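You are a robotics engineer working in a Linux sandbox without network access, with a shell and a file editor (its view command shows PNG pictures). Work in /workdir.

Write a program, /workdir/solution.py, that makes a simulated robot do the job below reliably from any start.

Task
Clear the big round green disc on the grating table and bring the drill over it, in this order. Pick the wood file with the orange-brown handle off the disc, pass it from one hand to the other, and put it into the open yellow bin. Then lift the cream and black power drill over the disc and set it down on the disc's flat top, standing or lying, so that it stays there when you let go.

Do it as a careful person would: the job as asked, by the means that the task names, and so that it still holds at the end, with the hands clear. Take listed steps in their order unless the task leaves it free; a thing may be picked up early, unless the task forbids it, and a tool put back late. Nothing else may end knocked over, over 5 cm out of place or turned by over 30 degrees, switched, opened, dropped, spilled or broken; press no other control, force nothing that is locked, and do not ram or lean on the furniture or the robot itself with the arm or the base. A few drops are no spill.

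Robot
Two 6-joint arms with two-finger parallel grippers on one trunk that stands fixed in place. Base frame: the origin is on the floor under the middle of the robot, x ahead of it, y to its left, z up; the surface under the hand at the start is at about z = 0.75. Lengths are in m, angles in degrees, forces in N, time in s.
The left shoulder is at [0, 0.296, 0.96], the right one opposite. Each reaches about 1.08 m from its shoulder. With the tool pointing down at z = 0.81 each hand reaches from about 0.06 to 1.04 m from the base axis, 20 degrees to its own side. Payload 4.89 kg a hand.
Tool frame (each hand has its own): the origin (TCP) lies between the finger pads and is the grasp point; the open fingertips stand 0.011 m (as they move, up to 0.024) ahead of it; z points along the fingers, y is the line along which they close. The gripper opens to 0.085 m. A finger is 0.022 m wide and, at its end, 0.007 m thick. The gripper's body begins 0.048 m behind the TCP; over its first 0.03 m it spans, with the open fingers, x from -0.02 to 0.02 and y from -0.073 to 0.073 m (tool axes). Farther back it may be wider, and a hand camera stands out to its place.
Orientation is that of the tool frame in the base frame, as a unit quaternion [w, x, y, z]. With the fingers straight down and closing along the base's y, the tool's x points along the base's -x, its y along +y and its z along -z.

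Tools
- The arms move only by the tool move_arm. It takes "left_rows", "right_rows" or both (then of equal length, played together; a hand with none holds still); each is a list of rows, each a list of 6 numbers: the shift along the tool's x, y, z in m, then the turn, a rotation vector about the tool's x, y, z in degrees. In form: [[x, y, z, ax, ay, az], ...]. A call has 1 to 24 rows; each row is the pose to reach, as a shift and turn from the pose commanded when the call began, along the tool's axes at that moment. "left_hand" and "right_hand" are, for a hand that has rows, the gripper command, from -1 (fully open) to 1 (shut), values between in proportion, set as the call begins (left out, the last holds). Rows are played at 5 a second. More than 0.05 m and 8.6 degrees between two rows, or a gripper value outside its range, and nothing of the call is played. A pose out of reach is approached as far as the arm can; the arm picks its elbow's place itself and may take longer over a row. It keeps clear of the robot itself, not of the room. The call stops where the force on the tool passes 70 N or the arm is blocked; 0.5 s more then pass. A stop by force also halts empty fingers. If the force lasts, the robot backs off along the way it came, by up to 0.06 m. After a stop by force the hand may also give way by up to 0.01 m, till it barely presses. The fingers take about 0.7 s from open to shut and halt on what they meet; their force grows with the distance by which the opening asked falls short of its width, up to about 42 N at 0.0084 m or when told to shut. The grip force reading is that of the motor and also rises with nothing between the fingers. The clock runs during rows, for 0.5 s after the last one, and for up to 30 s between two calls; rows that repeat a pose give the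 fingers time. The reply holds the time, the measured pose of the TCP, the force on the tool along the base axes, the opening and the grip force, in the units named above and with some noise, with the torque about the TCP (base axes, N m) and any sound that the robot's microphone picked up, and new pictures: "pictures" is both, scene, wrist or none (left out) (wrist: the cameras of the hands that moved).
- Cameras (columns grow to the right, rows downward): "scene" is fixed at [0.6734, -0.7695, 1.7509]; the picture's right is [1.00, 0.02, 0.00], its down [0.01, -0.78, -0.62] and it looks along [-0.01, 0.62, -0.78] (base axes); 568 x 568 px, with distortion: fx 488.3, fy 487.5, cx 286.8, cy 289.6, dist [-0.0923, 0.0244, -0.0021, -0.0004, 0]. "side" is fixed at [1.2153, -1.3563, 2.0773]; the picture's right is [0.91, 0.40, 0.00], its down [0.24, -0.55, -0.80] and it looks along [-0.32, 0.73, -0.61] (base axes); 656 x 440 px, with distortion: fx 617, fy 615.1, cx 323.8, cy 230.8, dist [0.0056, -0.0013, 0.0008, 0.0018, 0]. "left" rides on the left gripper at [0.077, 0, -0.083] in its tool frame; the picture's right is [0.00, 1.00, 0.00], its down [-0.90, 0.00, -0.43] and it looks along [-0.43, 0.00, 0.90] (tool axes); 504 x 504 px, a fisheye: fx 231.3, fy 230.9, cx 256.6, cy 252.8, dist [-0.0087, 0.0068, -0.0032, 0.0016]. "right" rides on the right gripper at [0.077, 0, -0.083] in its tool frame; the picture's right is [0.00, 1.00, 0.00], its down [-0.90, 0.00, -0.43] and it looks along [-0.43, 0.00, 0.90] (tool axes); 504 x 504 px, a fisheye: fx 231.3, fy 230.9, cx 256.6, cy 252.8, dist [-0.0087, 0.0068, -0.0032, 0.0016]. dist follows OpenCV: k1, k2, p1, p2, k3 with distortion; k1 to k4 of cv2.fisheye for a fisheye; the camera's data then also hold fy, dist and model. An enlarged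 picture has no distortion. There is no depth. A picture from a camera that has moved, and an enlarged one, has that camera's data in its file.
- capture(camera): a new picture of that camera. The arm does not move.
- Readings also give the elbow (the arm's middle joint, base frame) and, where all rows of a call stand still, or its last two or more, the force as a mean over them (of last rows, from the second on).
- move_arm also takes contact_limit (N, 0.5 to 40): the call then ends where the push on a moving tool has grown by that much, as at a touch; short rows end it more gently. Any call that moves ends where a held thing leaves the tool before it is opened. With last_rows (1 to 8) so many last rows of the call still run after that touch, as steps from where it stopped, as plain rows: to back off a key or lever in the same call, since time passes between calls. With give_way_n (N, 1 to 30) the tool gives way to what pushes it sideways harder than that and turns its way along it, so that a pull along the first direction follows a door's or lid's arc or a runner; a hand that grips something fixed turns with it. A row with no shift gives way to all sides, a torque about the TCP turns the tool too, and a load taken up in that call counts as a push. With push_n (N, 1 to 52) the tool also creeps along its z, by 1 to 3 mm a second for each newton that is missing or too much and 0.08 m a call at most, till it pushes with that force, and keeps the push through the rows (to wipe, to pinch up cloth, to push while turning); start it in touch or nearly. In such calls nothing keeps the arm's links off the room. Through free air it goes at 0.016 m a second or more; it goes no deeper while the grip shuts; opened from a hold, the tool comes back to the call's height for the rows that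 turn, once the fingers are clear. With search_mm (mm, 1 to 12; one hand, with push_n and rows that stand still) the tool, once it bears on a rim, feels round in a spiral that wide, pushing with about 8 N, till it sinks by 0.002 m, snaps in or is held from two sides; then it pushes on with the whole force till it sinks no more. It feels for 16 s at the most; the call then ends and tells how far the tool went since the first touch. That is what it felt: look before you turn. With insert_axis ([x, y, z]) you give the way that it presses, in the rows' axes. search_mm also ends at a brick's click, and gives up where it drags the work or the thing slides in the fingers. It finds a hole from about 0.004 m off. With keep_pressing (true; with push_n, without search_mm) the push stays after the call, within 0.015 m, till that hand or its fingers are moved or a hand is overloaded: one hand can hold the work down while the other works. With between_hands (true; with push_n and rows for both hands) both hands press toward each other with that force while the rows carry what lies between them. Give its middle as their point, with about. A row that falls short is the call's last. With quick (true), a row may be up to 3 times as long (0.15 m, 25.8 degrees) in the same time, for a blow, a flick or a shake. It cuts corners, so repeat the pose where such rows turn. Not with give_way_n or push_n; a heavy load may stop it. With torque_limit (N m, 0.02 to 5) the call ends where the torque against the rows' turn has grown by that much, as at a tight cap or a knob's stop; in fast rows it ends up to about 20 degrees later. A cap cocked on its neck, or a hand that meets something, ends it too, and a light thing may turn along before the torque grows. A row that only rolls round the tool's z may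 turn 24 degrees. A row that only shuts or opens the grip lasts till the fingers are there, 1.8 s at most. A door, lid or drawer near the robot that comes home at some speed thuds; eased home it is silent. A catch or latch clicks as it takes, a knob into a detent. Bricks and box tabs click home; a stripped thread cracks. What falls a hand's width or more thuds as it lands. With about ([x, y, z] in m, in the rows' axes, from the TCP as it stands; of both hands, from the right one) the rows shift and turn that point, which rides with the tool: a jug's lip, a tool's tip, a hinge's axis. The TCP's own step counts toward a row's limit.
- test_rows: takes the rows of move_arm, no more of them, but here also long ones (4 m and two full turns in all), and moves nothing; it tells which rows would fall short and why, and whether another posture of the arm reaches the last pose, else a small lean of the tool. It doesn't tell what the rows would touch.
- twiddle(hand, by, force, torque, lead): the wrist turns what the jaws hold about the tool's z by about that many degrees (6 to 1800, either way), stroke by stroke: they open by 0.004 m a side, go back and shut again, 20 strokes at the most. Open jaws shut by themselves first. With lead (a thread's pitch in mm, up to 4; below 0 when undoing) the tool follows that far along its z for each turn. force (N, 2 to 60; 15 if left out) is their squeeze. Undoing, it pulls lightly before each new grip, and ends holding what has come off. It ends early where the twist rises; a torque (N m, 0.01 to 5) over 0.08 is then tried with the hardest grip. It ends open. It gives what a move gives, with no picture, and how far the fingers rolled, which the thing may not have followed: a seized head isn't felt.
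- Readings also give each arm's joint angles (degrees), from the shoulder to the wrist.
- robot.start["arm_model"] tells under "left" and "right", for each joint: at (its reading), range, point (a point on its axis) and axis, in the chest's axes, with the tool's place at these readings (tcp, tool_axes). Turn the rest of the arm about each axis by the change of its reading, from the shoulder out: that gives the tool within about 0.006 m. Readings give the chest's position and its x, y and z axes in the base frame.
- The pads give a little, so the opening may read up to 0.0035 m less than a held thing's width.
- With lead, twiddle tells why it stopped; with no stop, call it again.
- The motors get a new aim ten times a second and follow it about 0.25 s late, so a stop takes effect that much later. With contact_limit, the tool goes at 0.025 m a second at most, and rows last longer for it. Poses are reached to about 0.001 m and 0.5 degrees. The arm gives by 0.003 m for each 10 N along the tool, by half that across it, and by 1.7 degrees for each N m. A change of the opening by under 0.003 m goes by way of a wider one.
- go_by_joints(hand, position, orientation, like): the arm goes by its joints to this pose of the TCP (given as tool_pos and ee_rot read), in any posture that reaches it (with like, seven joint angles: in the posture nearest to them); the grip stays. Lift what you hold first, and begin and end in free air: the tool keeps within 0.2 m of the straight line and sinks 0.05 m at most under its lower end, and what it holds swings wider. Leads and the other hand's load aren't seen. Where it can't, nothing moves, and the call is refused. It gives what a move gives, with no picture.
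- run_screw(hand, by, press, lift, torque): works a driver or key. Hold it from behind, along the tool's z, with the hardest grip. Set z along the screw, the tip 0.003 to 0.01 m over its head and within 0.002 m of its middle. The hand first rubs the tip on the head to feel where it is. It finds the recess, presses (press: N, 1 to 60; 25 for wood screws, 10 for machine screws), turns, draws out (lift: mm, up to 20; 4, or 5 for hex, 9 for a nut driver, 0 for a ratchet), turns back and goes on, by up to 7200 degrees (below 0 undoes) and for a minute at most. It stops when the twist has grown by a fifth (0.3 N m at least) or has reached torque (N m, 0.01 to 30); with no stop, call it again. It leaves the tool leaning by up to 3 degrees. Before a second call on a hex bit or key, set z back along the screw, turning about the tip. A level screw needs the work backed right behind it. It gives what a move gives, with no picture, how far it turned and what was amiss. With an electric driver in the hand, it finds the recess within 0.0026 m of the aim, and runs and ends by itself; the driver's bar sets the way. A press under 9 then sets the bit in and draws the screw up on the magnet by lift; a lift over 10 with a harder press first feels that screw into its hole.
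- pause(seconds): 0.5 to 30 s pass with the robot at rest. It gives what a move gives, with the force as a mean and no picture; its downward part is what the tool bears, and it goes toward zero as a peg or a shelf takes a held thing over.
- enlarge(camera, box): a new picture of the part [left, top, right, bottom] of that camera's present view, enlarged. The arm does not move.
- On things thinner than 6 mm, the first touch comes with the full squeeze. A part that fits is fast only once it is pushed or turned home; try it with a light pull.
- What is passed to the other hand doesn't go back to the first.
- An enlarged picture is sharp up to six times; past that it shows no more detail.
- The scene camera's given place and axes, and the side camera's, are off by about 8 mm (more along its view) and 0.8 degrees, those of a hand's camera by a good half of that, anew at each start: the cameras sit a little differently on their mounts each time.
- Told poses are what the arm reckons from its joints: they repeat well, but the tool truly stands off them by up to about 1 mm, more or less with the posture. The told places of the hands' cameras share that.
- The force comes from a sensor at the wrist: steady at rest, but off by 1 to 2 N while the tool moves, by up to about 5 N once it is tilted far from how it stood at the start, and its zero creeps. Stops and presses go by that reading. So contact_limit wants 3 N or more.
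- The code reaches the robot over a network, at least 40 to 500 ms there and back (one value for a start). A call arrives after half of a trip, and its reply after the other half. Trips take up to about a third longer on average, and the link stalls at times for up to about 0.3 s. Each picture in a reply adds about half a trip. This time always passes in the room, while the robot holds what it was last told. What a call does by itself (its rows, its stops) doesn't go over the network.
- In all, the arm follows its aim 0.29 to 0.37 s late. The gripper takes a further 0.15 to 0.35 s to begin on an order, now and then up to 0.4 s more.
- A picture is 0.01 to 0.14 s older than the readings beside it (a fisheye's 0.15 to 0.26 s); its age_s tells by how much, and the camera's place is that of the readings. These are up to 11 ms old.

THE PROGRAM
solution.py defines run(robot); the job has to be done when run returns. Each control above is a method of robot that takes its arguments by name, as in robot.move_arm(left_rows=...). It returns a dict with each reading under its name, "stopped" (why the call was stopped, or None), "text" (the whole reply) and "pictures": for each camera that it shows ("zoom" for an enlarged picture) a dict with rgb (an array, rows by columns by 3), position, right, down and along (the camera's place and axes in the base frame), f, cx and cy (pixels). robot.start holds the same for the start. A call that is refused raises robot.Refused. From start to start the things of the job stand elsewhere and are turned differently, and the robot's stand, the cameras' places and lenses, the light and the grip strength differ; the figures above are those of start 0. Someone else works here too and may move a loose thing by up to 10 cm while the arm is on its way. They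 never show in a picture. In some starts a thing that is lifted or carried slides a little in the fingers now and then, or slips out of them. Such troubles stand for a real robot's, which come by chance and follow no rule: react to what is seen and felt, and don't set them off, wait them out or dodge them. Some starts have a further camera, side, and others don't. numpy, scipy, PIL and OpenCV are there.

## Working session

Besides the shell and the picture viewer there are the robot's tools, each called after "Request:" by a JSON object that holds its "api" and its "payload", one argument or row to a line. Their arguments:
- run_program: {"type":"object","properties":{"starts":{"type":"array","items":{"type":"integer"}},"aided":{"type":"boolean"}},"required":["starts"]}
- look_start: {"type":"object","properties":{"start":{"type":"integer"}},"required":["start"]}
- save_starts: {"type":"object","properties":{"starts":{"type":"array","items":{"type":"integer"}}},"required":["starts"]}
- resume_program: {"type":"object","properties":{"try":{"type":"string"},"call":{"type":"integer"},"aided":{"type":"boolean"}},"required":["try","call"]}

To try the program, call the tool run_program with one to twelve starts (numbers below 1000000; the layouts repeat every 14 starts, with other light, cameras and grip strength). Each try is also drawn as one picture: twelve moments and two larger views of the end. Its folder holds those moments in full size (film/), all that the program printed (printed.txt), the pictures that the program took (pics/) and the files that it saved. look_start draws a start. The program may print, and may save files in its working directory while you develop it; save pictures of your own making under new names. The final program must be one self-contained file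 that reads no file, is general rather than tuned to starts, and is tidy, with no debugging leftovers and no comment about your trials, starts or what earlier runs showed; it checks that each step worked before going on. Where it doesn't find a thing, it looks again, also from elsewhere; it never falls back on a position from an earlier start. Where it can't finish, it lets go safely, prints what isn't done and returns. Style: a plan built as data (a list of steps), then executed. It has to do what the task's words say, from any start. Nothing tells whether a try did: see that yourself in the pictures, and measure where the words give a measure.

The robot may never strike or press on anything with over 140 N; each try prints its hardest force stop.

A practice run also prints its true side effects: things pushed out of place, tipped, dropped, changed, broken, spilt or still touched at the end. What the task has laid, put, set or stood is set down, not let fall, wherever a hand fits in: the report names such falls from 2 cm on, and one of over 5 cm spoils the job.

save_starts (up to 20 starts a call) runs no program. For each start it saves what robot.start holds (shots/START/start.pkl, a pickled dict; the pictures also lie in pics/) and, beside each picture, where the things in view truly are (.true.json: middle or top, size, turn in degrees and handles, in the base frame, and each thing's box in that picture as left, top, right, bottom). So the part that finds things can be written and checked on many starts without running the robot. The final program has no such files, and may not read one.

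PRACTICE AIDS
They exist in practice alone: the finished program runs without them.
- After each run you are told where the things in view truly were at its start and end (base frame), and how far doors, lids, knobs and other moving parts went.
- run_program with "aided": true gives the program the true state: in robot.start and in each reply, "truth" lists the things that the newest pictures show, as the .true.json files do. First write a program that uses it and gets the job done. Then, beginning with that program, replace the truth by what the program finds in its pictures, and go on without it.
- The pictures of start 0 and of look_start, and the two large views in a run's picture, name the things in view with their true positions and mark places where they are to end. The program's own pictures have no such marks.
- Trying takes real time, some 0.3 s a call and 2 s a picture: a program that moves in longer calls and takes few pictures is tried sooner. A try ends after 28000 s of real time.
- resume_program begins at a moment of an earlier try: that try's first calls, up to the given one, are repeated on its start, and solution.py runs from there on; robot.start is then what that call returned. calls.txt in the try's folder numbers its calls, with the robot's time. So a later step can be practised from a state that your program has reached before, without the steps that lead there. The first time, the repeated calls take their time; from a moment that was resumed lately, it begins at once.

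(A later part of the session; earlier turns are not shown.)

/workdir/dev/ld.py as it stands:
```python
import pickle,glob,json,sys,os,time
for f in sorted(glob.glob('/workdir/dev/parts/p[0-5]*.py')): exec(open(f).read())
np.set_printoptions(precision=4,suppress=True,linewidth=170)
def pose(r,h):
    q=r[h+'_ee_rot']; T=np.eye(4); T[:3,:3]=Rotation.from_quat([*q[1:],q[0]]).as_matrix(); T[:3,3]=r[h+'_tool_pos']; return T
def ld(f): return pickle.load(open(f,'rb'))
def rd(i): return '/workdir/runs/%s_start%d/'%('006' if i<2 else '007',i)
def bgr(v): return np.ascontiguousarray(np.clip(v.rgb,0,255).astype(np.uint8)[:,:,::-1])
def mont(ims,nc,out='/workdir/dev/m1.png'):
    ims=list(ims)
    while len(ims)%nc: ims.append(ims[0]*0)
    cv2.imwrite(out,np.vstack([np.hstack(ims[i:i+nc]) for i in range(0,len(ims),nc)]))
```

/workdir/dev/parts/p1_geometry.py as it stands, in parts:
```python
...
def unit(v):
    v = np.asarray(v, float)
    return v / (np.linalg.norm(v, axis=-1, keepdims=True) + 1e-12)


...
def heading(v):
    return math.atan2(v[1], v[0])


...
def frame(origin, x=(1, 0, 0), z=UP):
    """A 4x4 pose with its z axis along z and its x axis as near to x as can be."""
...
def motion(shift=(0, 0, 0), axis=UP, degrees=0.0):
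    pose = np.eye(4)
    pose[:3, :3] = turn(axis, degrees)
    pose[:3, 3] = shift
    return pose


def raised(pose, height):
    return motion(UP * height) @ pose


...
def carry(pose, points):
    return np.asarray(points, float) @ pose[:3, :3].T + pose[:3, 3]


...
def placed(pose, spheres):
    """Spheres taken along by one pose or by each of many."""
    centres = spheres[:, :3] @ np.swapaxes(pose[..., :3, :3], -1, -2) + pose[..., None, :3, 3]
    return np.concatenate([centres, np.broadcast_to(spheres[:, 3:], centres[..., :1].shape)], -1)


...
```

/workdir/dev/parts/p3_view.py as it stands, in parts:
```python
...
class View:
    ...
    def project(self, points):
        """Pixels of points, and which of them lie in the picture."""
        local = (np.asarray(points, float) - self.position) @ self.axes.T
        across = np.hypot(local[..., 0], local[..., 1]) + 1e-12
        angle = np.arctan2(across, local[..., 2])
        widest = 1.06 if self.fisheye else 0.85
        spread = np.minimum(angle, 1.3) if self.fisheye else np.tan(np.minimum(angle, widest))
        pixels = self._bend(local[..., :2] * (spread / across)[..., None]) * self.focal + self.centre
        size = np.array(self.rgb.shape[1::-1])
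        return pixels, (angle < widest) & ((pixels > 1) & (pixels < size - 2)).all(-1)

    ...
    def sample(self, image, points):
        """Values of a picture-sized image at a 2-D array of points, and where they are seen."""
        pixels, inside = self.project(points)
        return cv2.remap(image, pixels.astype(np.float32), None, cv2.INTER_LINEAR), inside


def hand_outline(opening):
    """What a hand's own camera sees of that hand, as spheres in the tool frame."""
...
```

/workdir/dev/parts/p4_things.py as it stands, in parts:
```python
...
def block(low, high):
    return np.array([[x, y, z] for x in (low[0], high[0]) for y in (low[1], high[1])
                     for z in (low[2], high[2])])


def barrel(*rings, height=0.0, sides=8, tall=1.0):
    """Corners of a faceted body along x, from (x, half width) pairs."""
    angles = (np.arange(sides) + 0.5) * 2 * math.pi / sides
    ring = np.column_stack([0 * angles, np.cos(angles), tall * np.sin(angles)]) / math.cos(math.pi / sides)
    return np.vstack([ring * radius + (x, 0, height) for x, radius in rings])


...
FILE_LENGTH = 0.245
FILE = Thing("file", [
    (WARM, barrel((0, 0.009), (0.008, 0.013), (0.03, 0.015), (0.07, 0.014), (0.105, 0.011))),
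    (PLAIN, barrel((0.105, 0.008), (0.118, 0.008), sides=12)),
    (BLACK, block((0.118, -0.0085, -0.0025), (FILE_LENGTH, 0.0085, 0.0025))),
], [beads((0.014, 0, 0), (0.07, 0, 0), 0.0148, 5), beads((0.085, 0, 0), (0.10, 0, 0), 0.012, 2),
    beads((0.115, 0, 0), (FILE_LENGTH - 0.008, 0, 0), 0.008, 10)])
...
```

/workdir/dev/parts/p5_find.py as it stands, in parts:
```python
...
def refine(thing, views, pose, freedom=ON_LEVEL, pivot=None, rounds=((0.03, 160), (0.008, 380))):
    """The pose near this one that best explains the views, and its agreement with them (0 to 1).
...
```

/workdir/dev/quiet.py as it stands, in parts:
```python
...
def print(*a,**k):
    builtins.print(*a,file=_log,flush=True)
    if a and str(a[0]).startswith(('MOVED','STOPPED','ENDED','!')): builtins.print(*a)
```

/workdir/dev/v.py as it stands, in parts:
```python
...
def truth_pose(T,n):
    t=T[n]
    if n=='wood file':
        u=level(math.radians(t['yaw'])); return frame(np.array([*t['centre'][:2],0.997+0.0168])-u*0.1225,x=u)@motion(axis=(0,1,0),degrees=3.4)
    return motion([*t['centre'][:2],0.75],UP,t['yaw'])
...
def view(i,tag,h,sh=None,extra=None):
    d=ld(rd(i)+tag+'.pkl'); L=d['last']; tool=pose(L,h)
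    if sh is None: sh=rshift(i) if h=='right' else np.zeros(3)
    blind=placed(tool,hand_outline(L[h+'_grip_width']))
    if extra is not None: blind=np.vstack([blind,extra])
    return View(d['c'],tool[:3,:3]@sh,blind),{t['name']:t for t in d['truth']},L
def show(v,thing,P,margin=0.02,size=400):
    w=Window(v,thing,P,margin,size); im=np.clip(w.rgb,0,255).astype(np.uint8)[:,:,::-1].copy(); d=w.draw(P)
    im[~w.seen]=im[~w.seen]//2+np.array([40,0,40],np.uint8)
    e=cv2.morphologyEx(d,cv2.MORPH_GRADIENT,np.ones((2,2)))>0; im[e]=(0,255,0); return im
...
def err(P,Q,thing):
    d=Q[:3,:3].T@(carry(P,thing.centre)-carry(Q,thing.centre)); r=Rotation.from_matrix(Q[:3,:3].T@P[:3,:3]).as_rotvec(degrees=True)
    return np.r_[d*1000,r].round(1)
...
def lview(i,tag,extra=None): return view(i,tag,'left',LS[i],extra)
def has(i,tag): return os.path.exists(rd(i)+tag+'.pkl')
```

View /workdir/dev/m1.png

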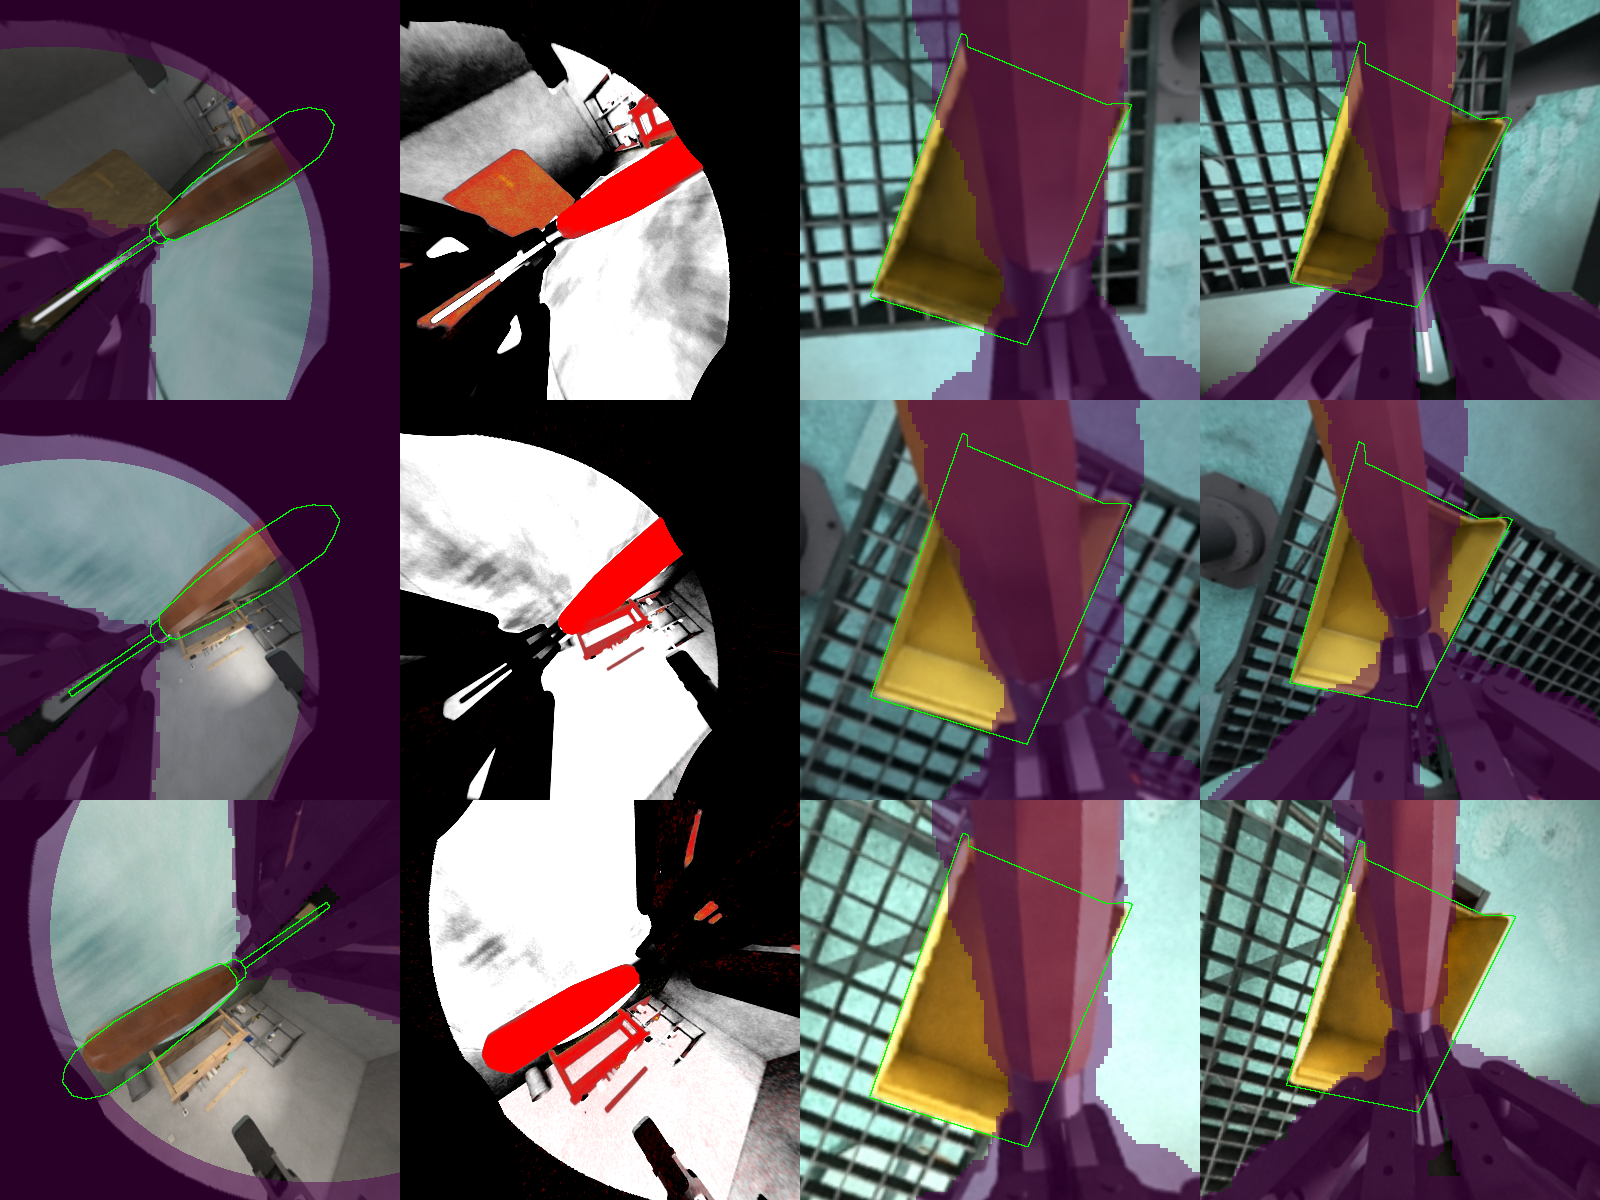

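```bash
cd /workdir; cat > dev/t10.py <<'EOF'
exec(open('/workdir/dev/v.py').read())
ims=[]
for i in (1,4,6,10):
    v,T,L=view(i,'file_near','right'); Q=truth_pose(T,'wood file'); P,q=refine(FILE,[v],Q)
    s,y=np.meshgrid(np.arange(-0.01,0.13,0.0001),np.arange(-0.02,0.02,0.0001))
    im,_=v.sample(v.rgb,carry(P,np.dstack([s,y,0*s+0.004]))); im=np.clip(im*1.3,0,255).astype(np.uint8)[:,:,::-1].copy()
    for k in range(0,130,10): cv2.line(im,(100+k*10,190),(100+k*10,210),(0,255,0),1)
    for yy in (-15,15): cv2.line(im,(0,200+yy*10),(1400,200+yy*10),(0,255,0),1)
    ims.append(im[20:380])
mont(ims,1)
for i in range(14):
  for tag in ('pass_at','held_l','bin_high','bin_hover'):
    if not has(i,tag): continue
    v,T,L=lview(i,tag); tool=pose(L,'left'); t=T.get('wood file')
    if t: 
        ax=tool[:3,0]; print(i,tag,'yawdiff',round((t['yaw']-math.degrees(heading(-ax))+180)%360-180,1),(1000*carry(np.linalg.inv(tool),t['centre'])).round(1),L['left_grip_width'],end=' | ')
  print()
EOF
python3 dev/t10.py
```

```text
0 pass_at yawdiff -5.2 [14.3 -5.9  6.3] 0.0405 | 0 held_l yawdiff -6.4 [14.3 -1.7  6.2] 0.0048 | 0 bin_high yawdiff -4.0 [15.1 -2.2  5.5] 0.0048 | 0 bin_hover yawdiff -3.6 [15.2 -2.   5.3] 0.0048 | 
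1 pass_at yawdiff -5.3 [13.  -6.1  7.1] 0.04 | 1 held_l yawdiff -6.5 [13.  -1.6  7.1] 0.0048 | 1 bin_high yawdiff -3.6 [12.6 -1.5  6.8] 0.0048 | 1 bin_hover yawdiff -3.6 [12.8 -1.5  6.9] 0.0048 | 
2 pass_at yawdiff -6.4 [13.6 -5.9  5.6] 0.0403 | 2 held_l yawdiff -6.3 [14.1 -1.2  6.2] 0.0048 | 2 bin_high yawdiff -4.3 [13.6 -0.6  7.5] 0.0048 | 2 bin_hover yawdiff -4.4 [13.8 -0.9  7.7] 0.0048 | 

4 pass_at yawdiff 6.6 [13.2  5.6  7.3] 0.0405 | 4 held_l yawdiff 7.4 [12.8  2.5  6.8] 0.0048 | 4 bin_high yawdiff 5.3 [14.   0.6  6.4] 0.0048 | 4 bin_hover yawdiff 5.4 [13.7  1.6  6.4] 0.0048 | 
5 pass_at yawdiff 5.2 [13.9  4.9  7.2] 0.0403 | 5 held_l yawdiff 6.2 [13.6 -0.1  7.4] 0.0047 | 5 bin_high yawdiff 4.6 [14.   0.8  8.7] 0.0047 | 5 bin_hover yawdiff 4.1 [14.1  1.5  9.3] 0.0047 | 
6 pass_at yawdiff 6.4 [13.4  5.3  6.1] 0.04 | 6 held_l yawdiff 6.4 [14.4  1.3  6. ] 0.0049 | 6 bin_high yawdiff 5.3 [14.7  1.2  6.3] 0.0049 | 6 bin_hover yawdiff 5.3 [14.1  1.3  5.6] 0.0049 | 
7 pass_at yawdiff -5.7 [13.1 -6.2  6.2] 0.0399 | 7 held_l yawdiff -6.5 [13.  -1.2  6.2] 0.0048 | 7 bin_high yawdiff -3.5 [14.2 -0.9  7.2] 0.0048 | 7 bin_hover yawdiff -3.6 [14.2 -2.3  6.6] 0.0048 | 
8 pass_at yawdiff 6.2 [12.6  6.   7.3] 0.0403 | 8 held_l yawdiff 7.0 [13.1  2.   7.3] 0.005 | 8 bin_high yawdiff 5.3 [12.6  1.7  7.1] 0.005 | 8 bin_hover yawdiff 5.3 [13.   1.5  7.5] 0.005 | 
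9 pass_at yawdiff -6.2 [13.2 -5.1  6.8] 0.04 | 9 held_l yawdiff -6.2 [12.5 -0.6  5.9] 0.0047 | 9 bin_high yawdiff -3.7 [12.  -2.3  6.1] 0.0047 | 9 bin_hover yawdiff -4.3 [12.5 -1.8  5.4] 0.0047 | 
10 pass_at yawdiff 5.2 [13.3  4.8  7.1] 0.0405 | 10 held_l yawdiff 6.2 [14.3  1.6  7. ] 0.0047 | 10 bin_high yawdiff 5.3 [14.   1.6  7.5] 0.0047 | 10 bin_hover yawdiff 5.6 [13.5  1.3  6.5] 0.0047 | 
11 pass_at yawdiff 6.5 [12.9  4.8  7.3] 0.0403 | 11 held_l yawdiff 7.4 [14.4  1.6  6.4] 0.0047 | 11 bin_high yawdiff 4.5 [14.9  1.2  8. ] 0.0047 | 11 bin_hover yawdiff 4.6 [15.4  1.4  8.2] 0.0047 | 
12 pass_at yawdiff -5.3 [13.7 -4.8  6.4] 0.0403 | 12 held_l yawdiff -6.3 [13.4 -2.5  6.1] 0.0049 | 12 bin_high yawdiff -4.6 [13.6 -1.   8.9] 0.0049 | 
13 pass_at yawdiff 5.6 [13.2  6.8  7.9] 0.04 | 13 held_l yawdiff 6.6 [13.4  0.8  7.5] 0.0048 | 13 bin_high yawdiff 3.7 [11.5  0.8  8.6] 0.0048 | 13 bin_hover yawdiff 3.8 [12.1  1.   8.7] 0.0048 | 
```

View /workdir/dev/m1.png

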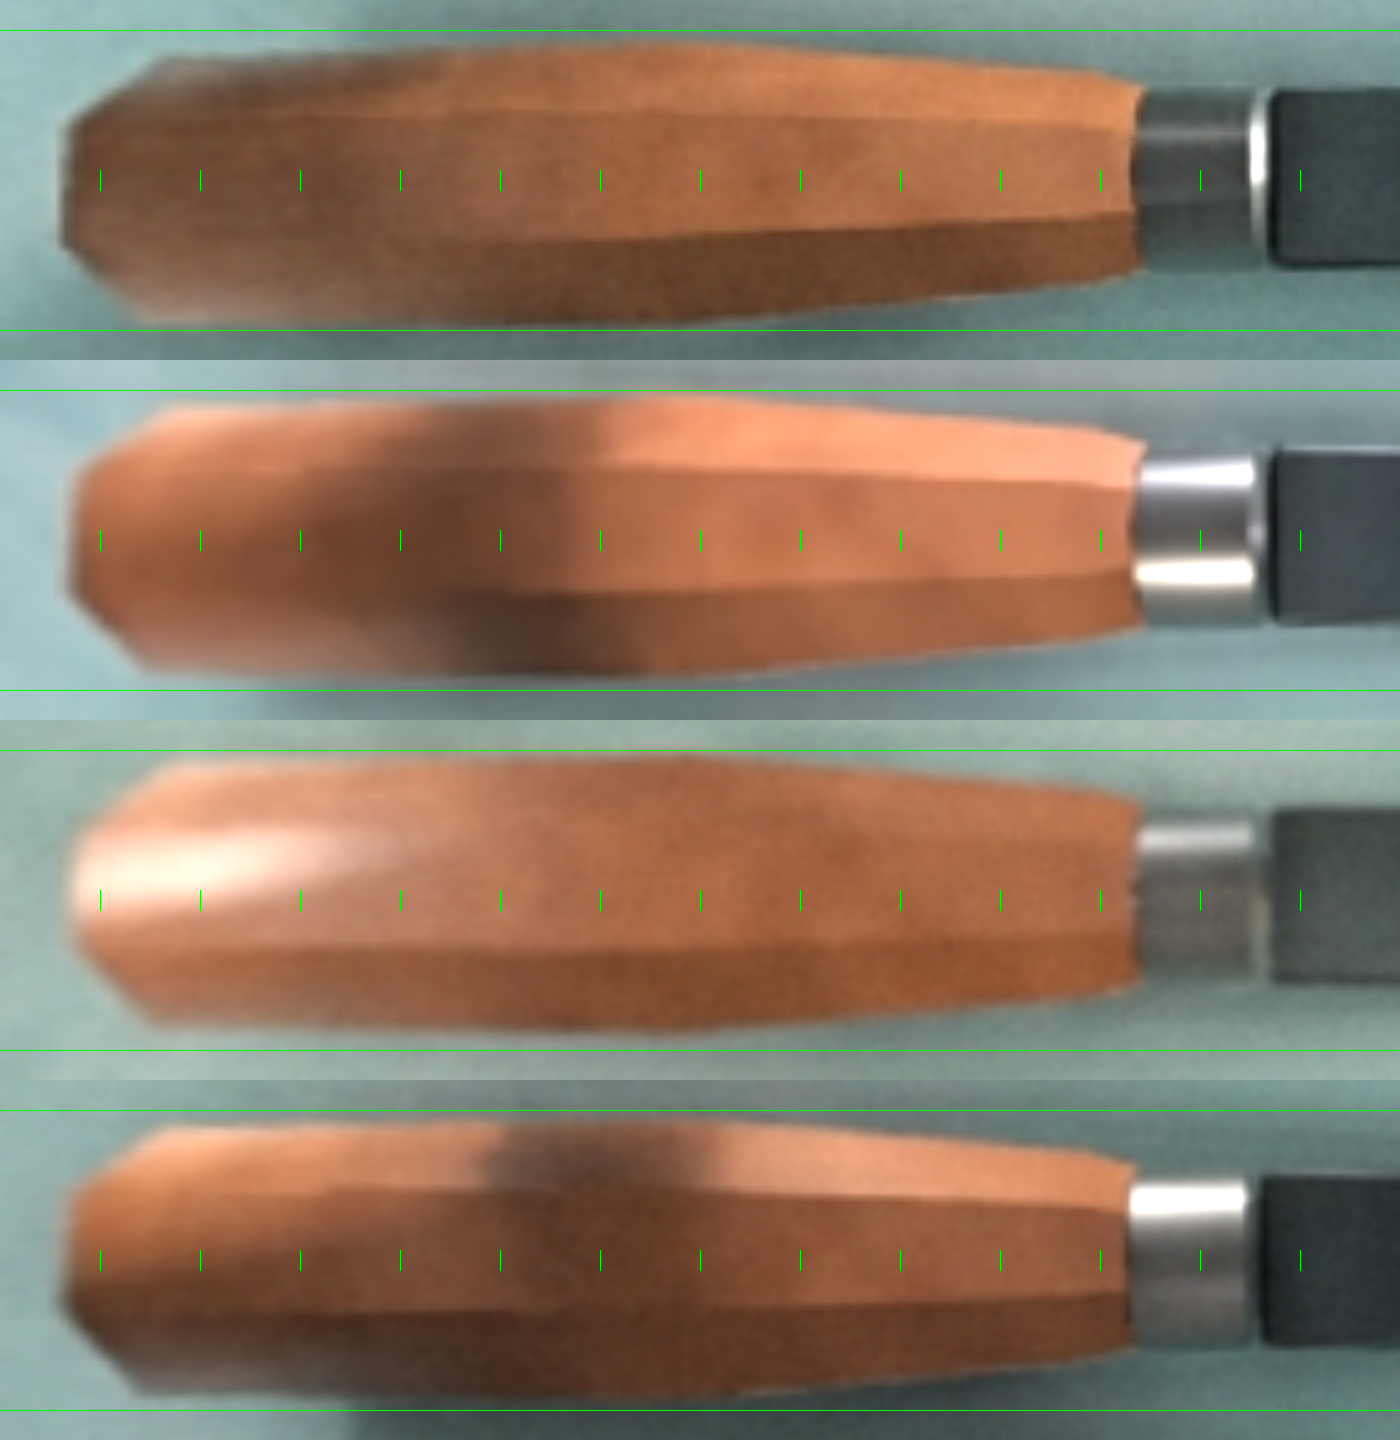

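```bash
cd /workdir; python3 - <<'EOF'
import re
f='dev/parts/p4_things.py'; s=open(f).read()
s=s.replace("barrel((0, 0.009), (0.008, 0.013), (0.03, 0.015), (0.07, 0.014), (0.105, 0.011))","barrel((0, 0.007), (0.008, 0.0132), (0.06, 0.0143), (0.102, 0.0106), (0.106, 0.009))")
s=s.replace("barrel((0.105, 0.008), (0.118, 0.008), sides=12)","barrel((0.106, 0.0088), (0.118, 0.0088), sides=12)").replace("block((0.118, -0.0085, -0.0025), (FILE_LENGTH, 0.0085, 0.0025))","block((0.12, -0.009, -0.0025), (FILE_LENGTH, 0.009, 0.0025))")
open(f,'w').write(s)
f='dev/parts/p3_view.py'; s=open(f).read()
s=s.replace("widest = 1.06 if","widest = 1.07 if")
open(f,'w').write(s)
EOF
cat >> dev/v.py <<'EOF'
def fcmp(P,t):
    c=carry(P,FILE.corners); return np.r_[1000*(carry(P,(0.1225,0,0))-t['centre']),(math.degrees(heading(P[:3,0]))-t['yaw']+180)%360-180,1000*(c[:,2].min()-t['foot_top_z'][0]),1000*(c[:,2].max()-t['foot_top_z'][1])].round(1)
def tk(side): return frame((0.136,0,0),x=(-1,0,0),z=(0,side,0))@motion(axis=(0,1,0),degrees=-5)@motion((0,0,-0.008))
EOF
cat > dev/t11.py <<'EOF'
exec(open('/workdir/dev/v.py').read())
ims=[]; A=[]
for i in range(14):
    v,T,L=view(i,'file_near','right'); Q=truth_pose(T,'wood file'); P,q=refine(FILE,[v],Q); print(i,'near',err(P,Q,FILE)[[0,1,5]],round(q,2),end=' ')
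    if not has(i,'pass_l'): print(); continue
    d=ld(rd(i)+'file_lift.pkl'); hold=np.linalg.inv(raised(pose(d['last'],'right'),-0.08))@P
    v,T,L=view(i,'file_lift','right'); tool=pose(L,'right'); P1,q=refine(FILE,[v],tool@hold,IN_JAWS,tool,rounds=((0.01,200),(0.004,380)))
    print('lift',err(P1,tool@hold,FILE)[[0,2,4]],fcmp(P1,T['wood file']),round(q,2),end=' ')
    if i in (0,4,9): ims+=[show(v,FILE,P1,0.01)]
    v,T,L=view(i,'pass_r','right'); tool=pose(L,'right'); v2,T2,L2=lview(i,'pass_l',placed(tool,hand_outline(0.029)))
    P2,q=refine(FILE,[v,v2],tool@hold,IN_JAWS,tool,rounds=((0.01,200),(0.004,380))); print('pass',err(P2,tool@hold,FILE)[[0,2,4]],fcmp(P2,T['wood file']),round(q,2))
    if i in (0,4,9): ims+=[show(v,FILE,P2,0.01),show(v2,FILE,P2,0.01)]
    o=[]
    for tag in ('held_l','bin_high','bin_hover'):
        if not has(i,tag): continue
        v,T,L=lview(i,tag); tool=pose(L,'left'); hold=np.linalg.inv(tk(1))
        P,q=refine(FILE,[v],tool@hold,(0,1,2,4,5),tool,rounds=((0.012,200),(0.004,380))); e=1000*(carry(np.linalg.inv(tool)@P,(0.1225,0,0))-carry(np.linalg.inv(tool),T['wood file']['centre']))
        print('     ',tag,e.round(1),fcmp(P,T['wood file'])[3:],round(q,2),end=''); A.append(e)
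        if i in (0,4,9) and tag=='bin_high': ims+=[show(v,FILE,P,0.01)]
    print()
print(np.mean(A,0),np.std(A,0)); mont(ims,4)
EOF
python3 dev/t11.py
```

```text
0 near [-3.1 -0.9 -0.2] 0.9 lift [-3.3 -9.2  2.5] [  0.8  -7.2 -14.5  -0.2 -12.6  -5.6] 0.96 pass [-0.4  3.  -2.2] [ -1.3  -2.5  -1.9  -0.3   7.5 -17. ] 0.91
      held_l [-0.2 -0.3  4.8] [  1.2   3.  -14. ] 0.89      bin_high [-4.  1. 10.] [  0.  -10.3  -8.3] 0.98      bin_hover [-2.4  0.6  6.4] [ -0.8   0.7 -10.6] 0.98
1 near [-1.9  0.   0.4] 0.91 lift [ -3.5 -11.6   4.8] [  3.4  -5.2 -16.8   0.4 -19.7  -3.5] 0.95 pass [ 0.3  3.2 -1.8] [ -2.1  -0.8  -2.6   0.3   7.  -15. ] 0.89
      held_l [-1.1  0.6  6. ] [  0.4   3.1 -15.8] 0.92      bin_high [1.2 0.8 4.1] [-0.6  5.4 -9.8] 0.97      bin_hover [2.  1.1 2.9] [-0.8  7.2 -9. ] 0.97
2 near [-1.8 -0.1 -0.4] 0.92 lift [ -3.  -11.7   4.7] [ -1.8  -5.4 -17.   -0.4 -20.8  -4.8] 0.94 pass [-0.1  3.7 -2.5] [ -1.5  -1.1  -2.3   0.4   6.5 -15.1] 0.89
      held_l [ 1.  -1.2  3.5] [ -0.7   3.8 -11.8] 0.89      bin_high [1.7 0.5 3.8] [-1.1  4.9 -9.6] 0.97      bin_hover [-1.7  0.5  6.1] [-1.5 -4.9 -5.4] 0.95
3 near [-2.4 -0.3 -0.6] 0.91 
4 near [-2.7  0.2  0.5] 0.94 lift [ -3.3 -10.8   4.3] [  6.8  -1.1 -16.    0.5 -18.   -3.5] 0.95 pass [-0.5  0.2 -0.3] [  1.5   3.9  -4.1  -1.2   6.1 -15.1] 0.89
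      held_l [-0.2 -0.4  4. ] [  1.1   2.6 -14.1] 0.92      bin_high [-1.2 -1.2  5.5] [ 0.6  0.1 -8.5] 0.98      bin_hover [-2.2 -1.9  6.3] [ 0.7 -1.9 -8.4] 0.98
5 near [-2.3  0.2  0.4] 0.92 lift [-1.9 -6.3  2.3] [  3.7  -3.2 -10.6   0.4  -9.4  -3. ] 0.96 pass [ 0.4  0.7 -0.3] [  0.3   2.6  -3.4  -0.5   7.1 -14.2] 0.85
      held_l [-1.6  1.2  4.9] [  1.6   7.9 -18.5] 0.96      bin_high [-1.1  2.4  6.7] [-0.  -0.8 -7.5] 0.97      bin_hover [-1.2  2.1  7.3] [ 0.7 -2.6 -7.9] 0.96
6 near [-2.3 -0.6 -0.1] 0.92 lift [-1.3 -8.2  2.8] [ -0.    5.3 -13.6  -0.1 -12.3  -4.1] 0.93 pass [ 0.9  2.1 -1.1] [  0.7   2.9  -3.   -1.6   7.4 -14.9] 0.91
      held_l [-0.3  3.6  3.9] [  3.    7.5 -12. ] 0.9      bin_high [-0.2  0.5  7.1] [-0.  -2.6 -8.4] 0.99      bin_hover [1.6 0.3 6.1] [-0.5 -0.3 -8.4] 0.98
7 near [-1.6 -1.6 -0.3] 0.9 lift [ -3.8 -13.    5.3] [  0.8  -5.5 -18.2  -0.3 -22.1  -4.9] 0.93 pass [-0.4  4.7 -3. ] [ -0.2  -1.2  -1.5  -0.4   8.  -14.7] 0.84
      held_l [ 1.9 -0.4  4.6] [  1.1   2.3 -13.9] 0.97      bin_high [-0.  -0.4  2.8] [-0.4  5.4 -7.9] 0.97      bin_hover [0.2 1.2 2.3] [ 0.3  6.3 -8.3] 0.96
8 near [-1.9  0.   0.9] 0.87 lift [-3.7 -5.5  1.3] [  5.7   2.1 -10.7  -0.1  -7.1  -5.3] 0.9 pass [-2.  -0.  -1.1] [  2.    5.   -4.7  -0.8   5.4 -15.9] 0.79
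      held_l [-0.7  0.5  4. ] [  0.4   5.5 -14.4] 0.93      bin_high [ 1.4 -2.1  6.4] [-1.   0.1 -9.9] 0.95      bin_hover [ 1.8 -1.   5.9] [ -0.5   2.4 -11.7] 0.95
9 near [0.1 0.2 0.1] 0.92 lift [ 1.3  1.6 -2.1] [ 1.3  1.2 -4.9  0.1 -0.8 -5.1] 0.92 pass [ 0.   4.7 -0.8] [  0.3   1.8  -1.1   1.6   9.  -13.3] 0.87
      held_l [ 2.3 -0.9  2.5] [  0.7   7.8 -15.8] 0.9      bin_high [2.7 0.5 3.4] [-0.1  1.6 -4.9] 0.91      bin_hover [1.  0.  4.9] [ 0.8  1.3 -6.9] 0.94
10 near [-0.7  0.4  0.7] 0.91 lift [ -3.3 -10.1   3.7] [  4.5   1.6 -14.4   0.7 -14.   -5.1] 0.95 pass [-0.8  1.7 -1.2] [  0.8   1.4  -2.3   0.    5.4 -12.9] 0.88
      held_l [-1.1  2.   2.1] [  1.5   7.4 -12.7] 0.88      bin_high [-1.6  0.7  2.8] [-0.7  1.9 -5.6] 0.95      bin_hover [-1.   0.9  5.4] [-1.2  0.1 -7.7] 0.97
11 near [-1.8  0.2  1.1] 0.91 lift [-2.8 -9.7  4.4] [  3.1   3.5 -15.    1.2 -17.   -3.4] 0.93 pass [-0.2  1.2 -1.4] [  0.5   3.4  -3.8  -0.4   5.4 -13.9] 0.84
      held_l [-1.6 -0.7  6.7] [  1.9   5.4 -20.2] 0.93      bin_high [-3.  -2.  11.3] [  0.6 -14.2  -7.4] 0.98      bin_hover [-1.7 -2.   8.9] [ 0.6 -9.8 -6.7] 0.98
12 near [-2.4  0.   0.6] 0.9 lift [ -3.4 -11.7   3.1] [  1.8  -6.7 -16.    0.6 -16.4  -6.9] 0.94 pass [-0.7  2.5 -3. ] [ -1.7  -2.2  -2.8   0.1   4.4 -16.2] 0.89
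      held_l [1.9 1.  4.3] [  1.5   1.7 -13.5] 0.92      bin_high [ 0.  -0.2  7.1] [-0.5 -2.5 -8.9] 0.97
13 near [-2.  -1.4  0.7] 0.92 lift [ 0.   2.3 -0.9] [ 2.2  2.2 -3.2  0.7  0.2 -1.1] 0.85 pass [ 0.8  5.4 -1.9] [ -0.3   3.2   0.3   0.2   9.8 -12.5] 0.84
      held_l [ 0.3 -0.2  5.6] [  0.5   5.9 -18.9] 0.94      bin_high [0.4 1.7 7. ] [-0.1 -7.7 -4.9] 0.97      bin_hover [-0.5  1.6  5.1] [-0.  -3.5 -4.4] 0.97
[-0.1898  0.275   5.3322] [1.568  1.2689 2.0253]
```

View /workdir/dev/m1.png

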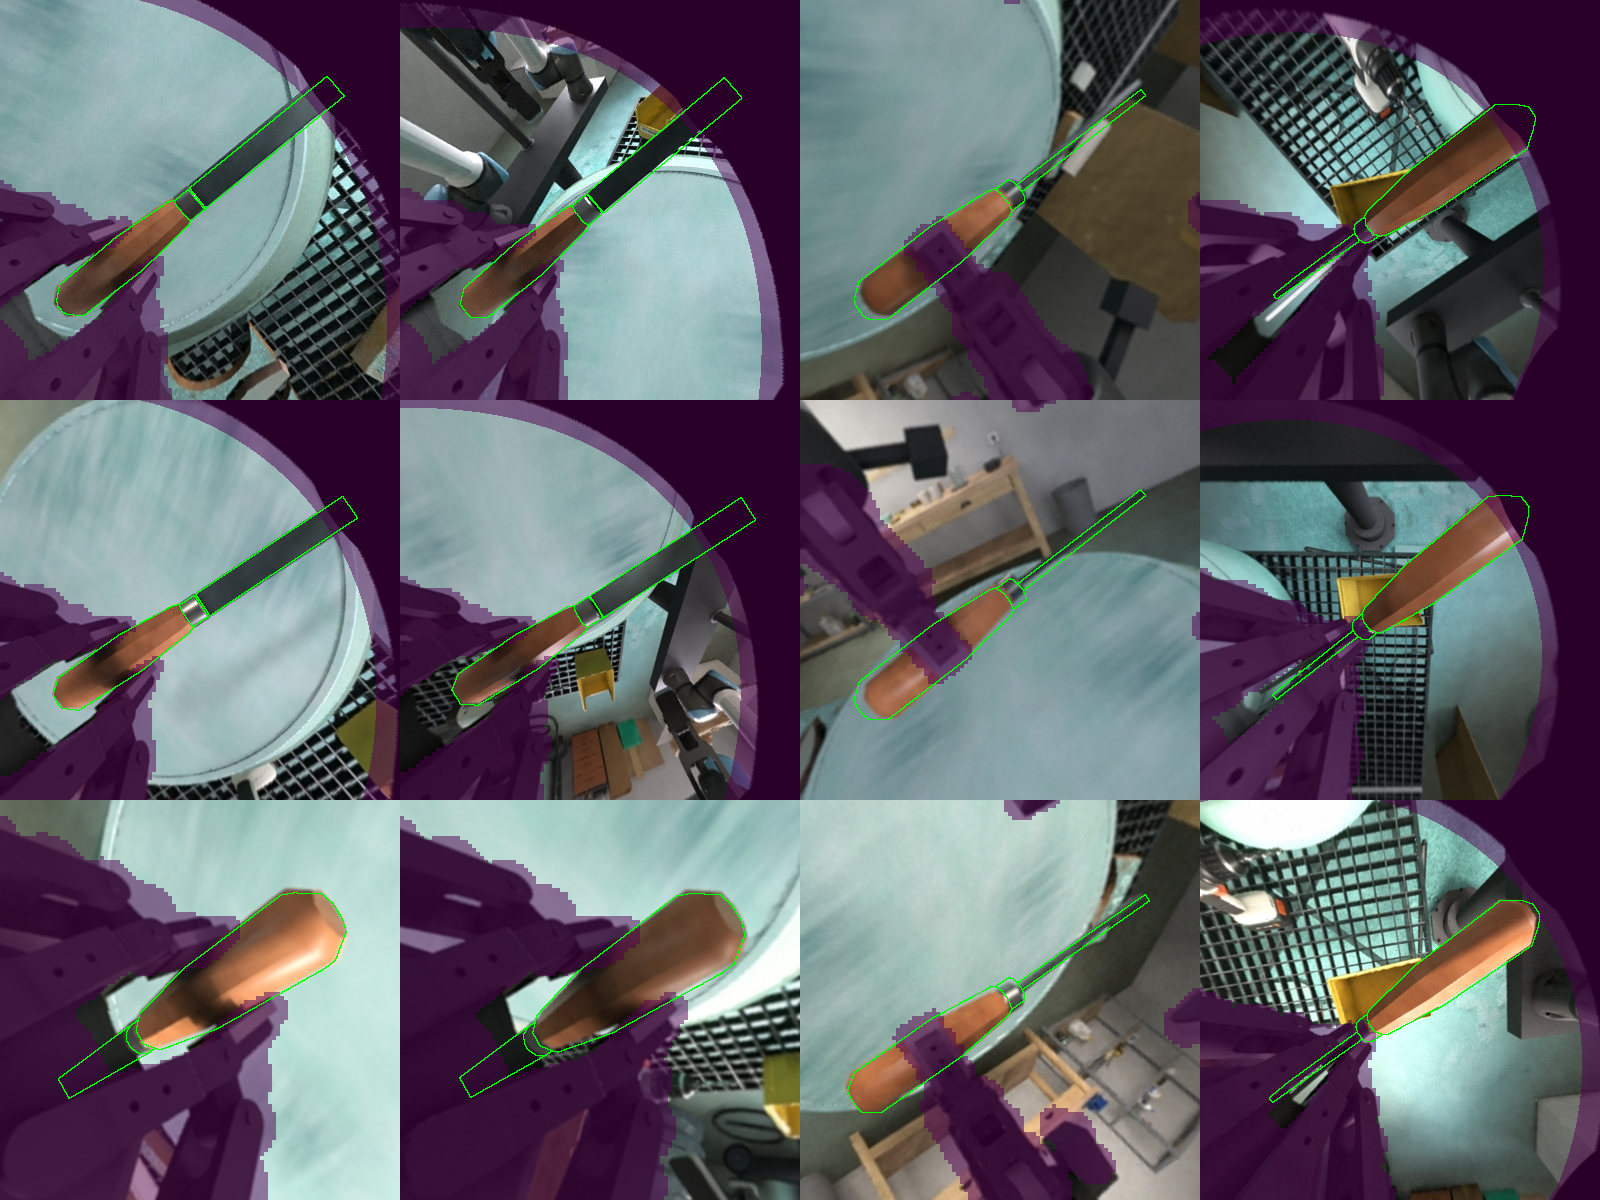

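```bash
cd /workdir; cat > dev/t12.py <<'EOF'
exec(open('/workdir/dev/v.py').read())
ims=[]
for i in (1,4,7,10,13):
    v,T,L=lview(i,'pass_l_z'); tool=pose(L,'right'); t=T.get('wood file') or lview(i,'pass_l')[1]['wood file']
    c=carry(np.linalg.inv(tool),t['centre']); sg=np.sign(c[0]); print(i,c*1000, np.degrees(np.arcsin(unit(v.position-tool[:3,3])@tool[:3,1])))
    x,z=np.meshgrid(np.arange(-0.06,0.205,1/6000),np.arange(-0.012,0.036,1/6000))
    im,_=v.sample(v.rgb,carry(tool,np.dstack([sg*x,0*x,z]))); im=np.clip(im*1.3,0,255).astype(np.uint8)[:,:,::-1].copy()
    for k in range(-60,205,10):
        for zz in range(-10,36,10): cv2.circle(im,(360+k*6,72+zz*6),1,(0,255,0),-1)
    cv2.circle(im,(int(360+abs(c[0])*6000),int(72+c[2]*6000)),4,(255,0,255),1)
    ims.append(im)
mont(ims,1)
EOF
python3 dev/t12.py
```

```text
1 [73.4113  0.4044  9.7915] -86.94940273368258
4 [73.1418 -0.3972 10.116 ] 85.89934222319995
7 [71.9528 -0.5242  9.7906] -85.45953044275879
10 [72.5233 -0.3181 11.3297] 85.90630668272372
13 [72.9629 -1.398   9.792 ] 86.0751571947931
```

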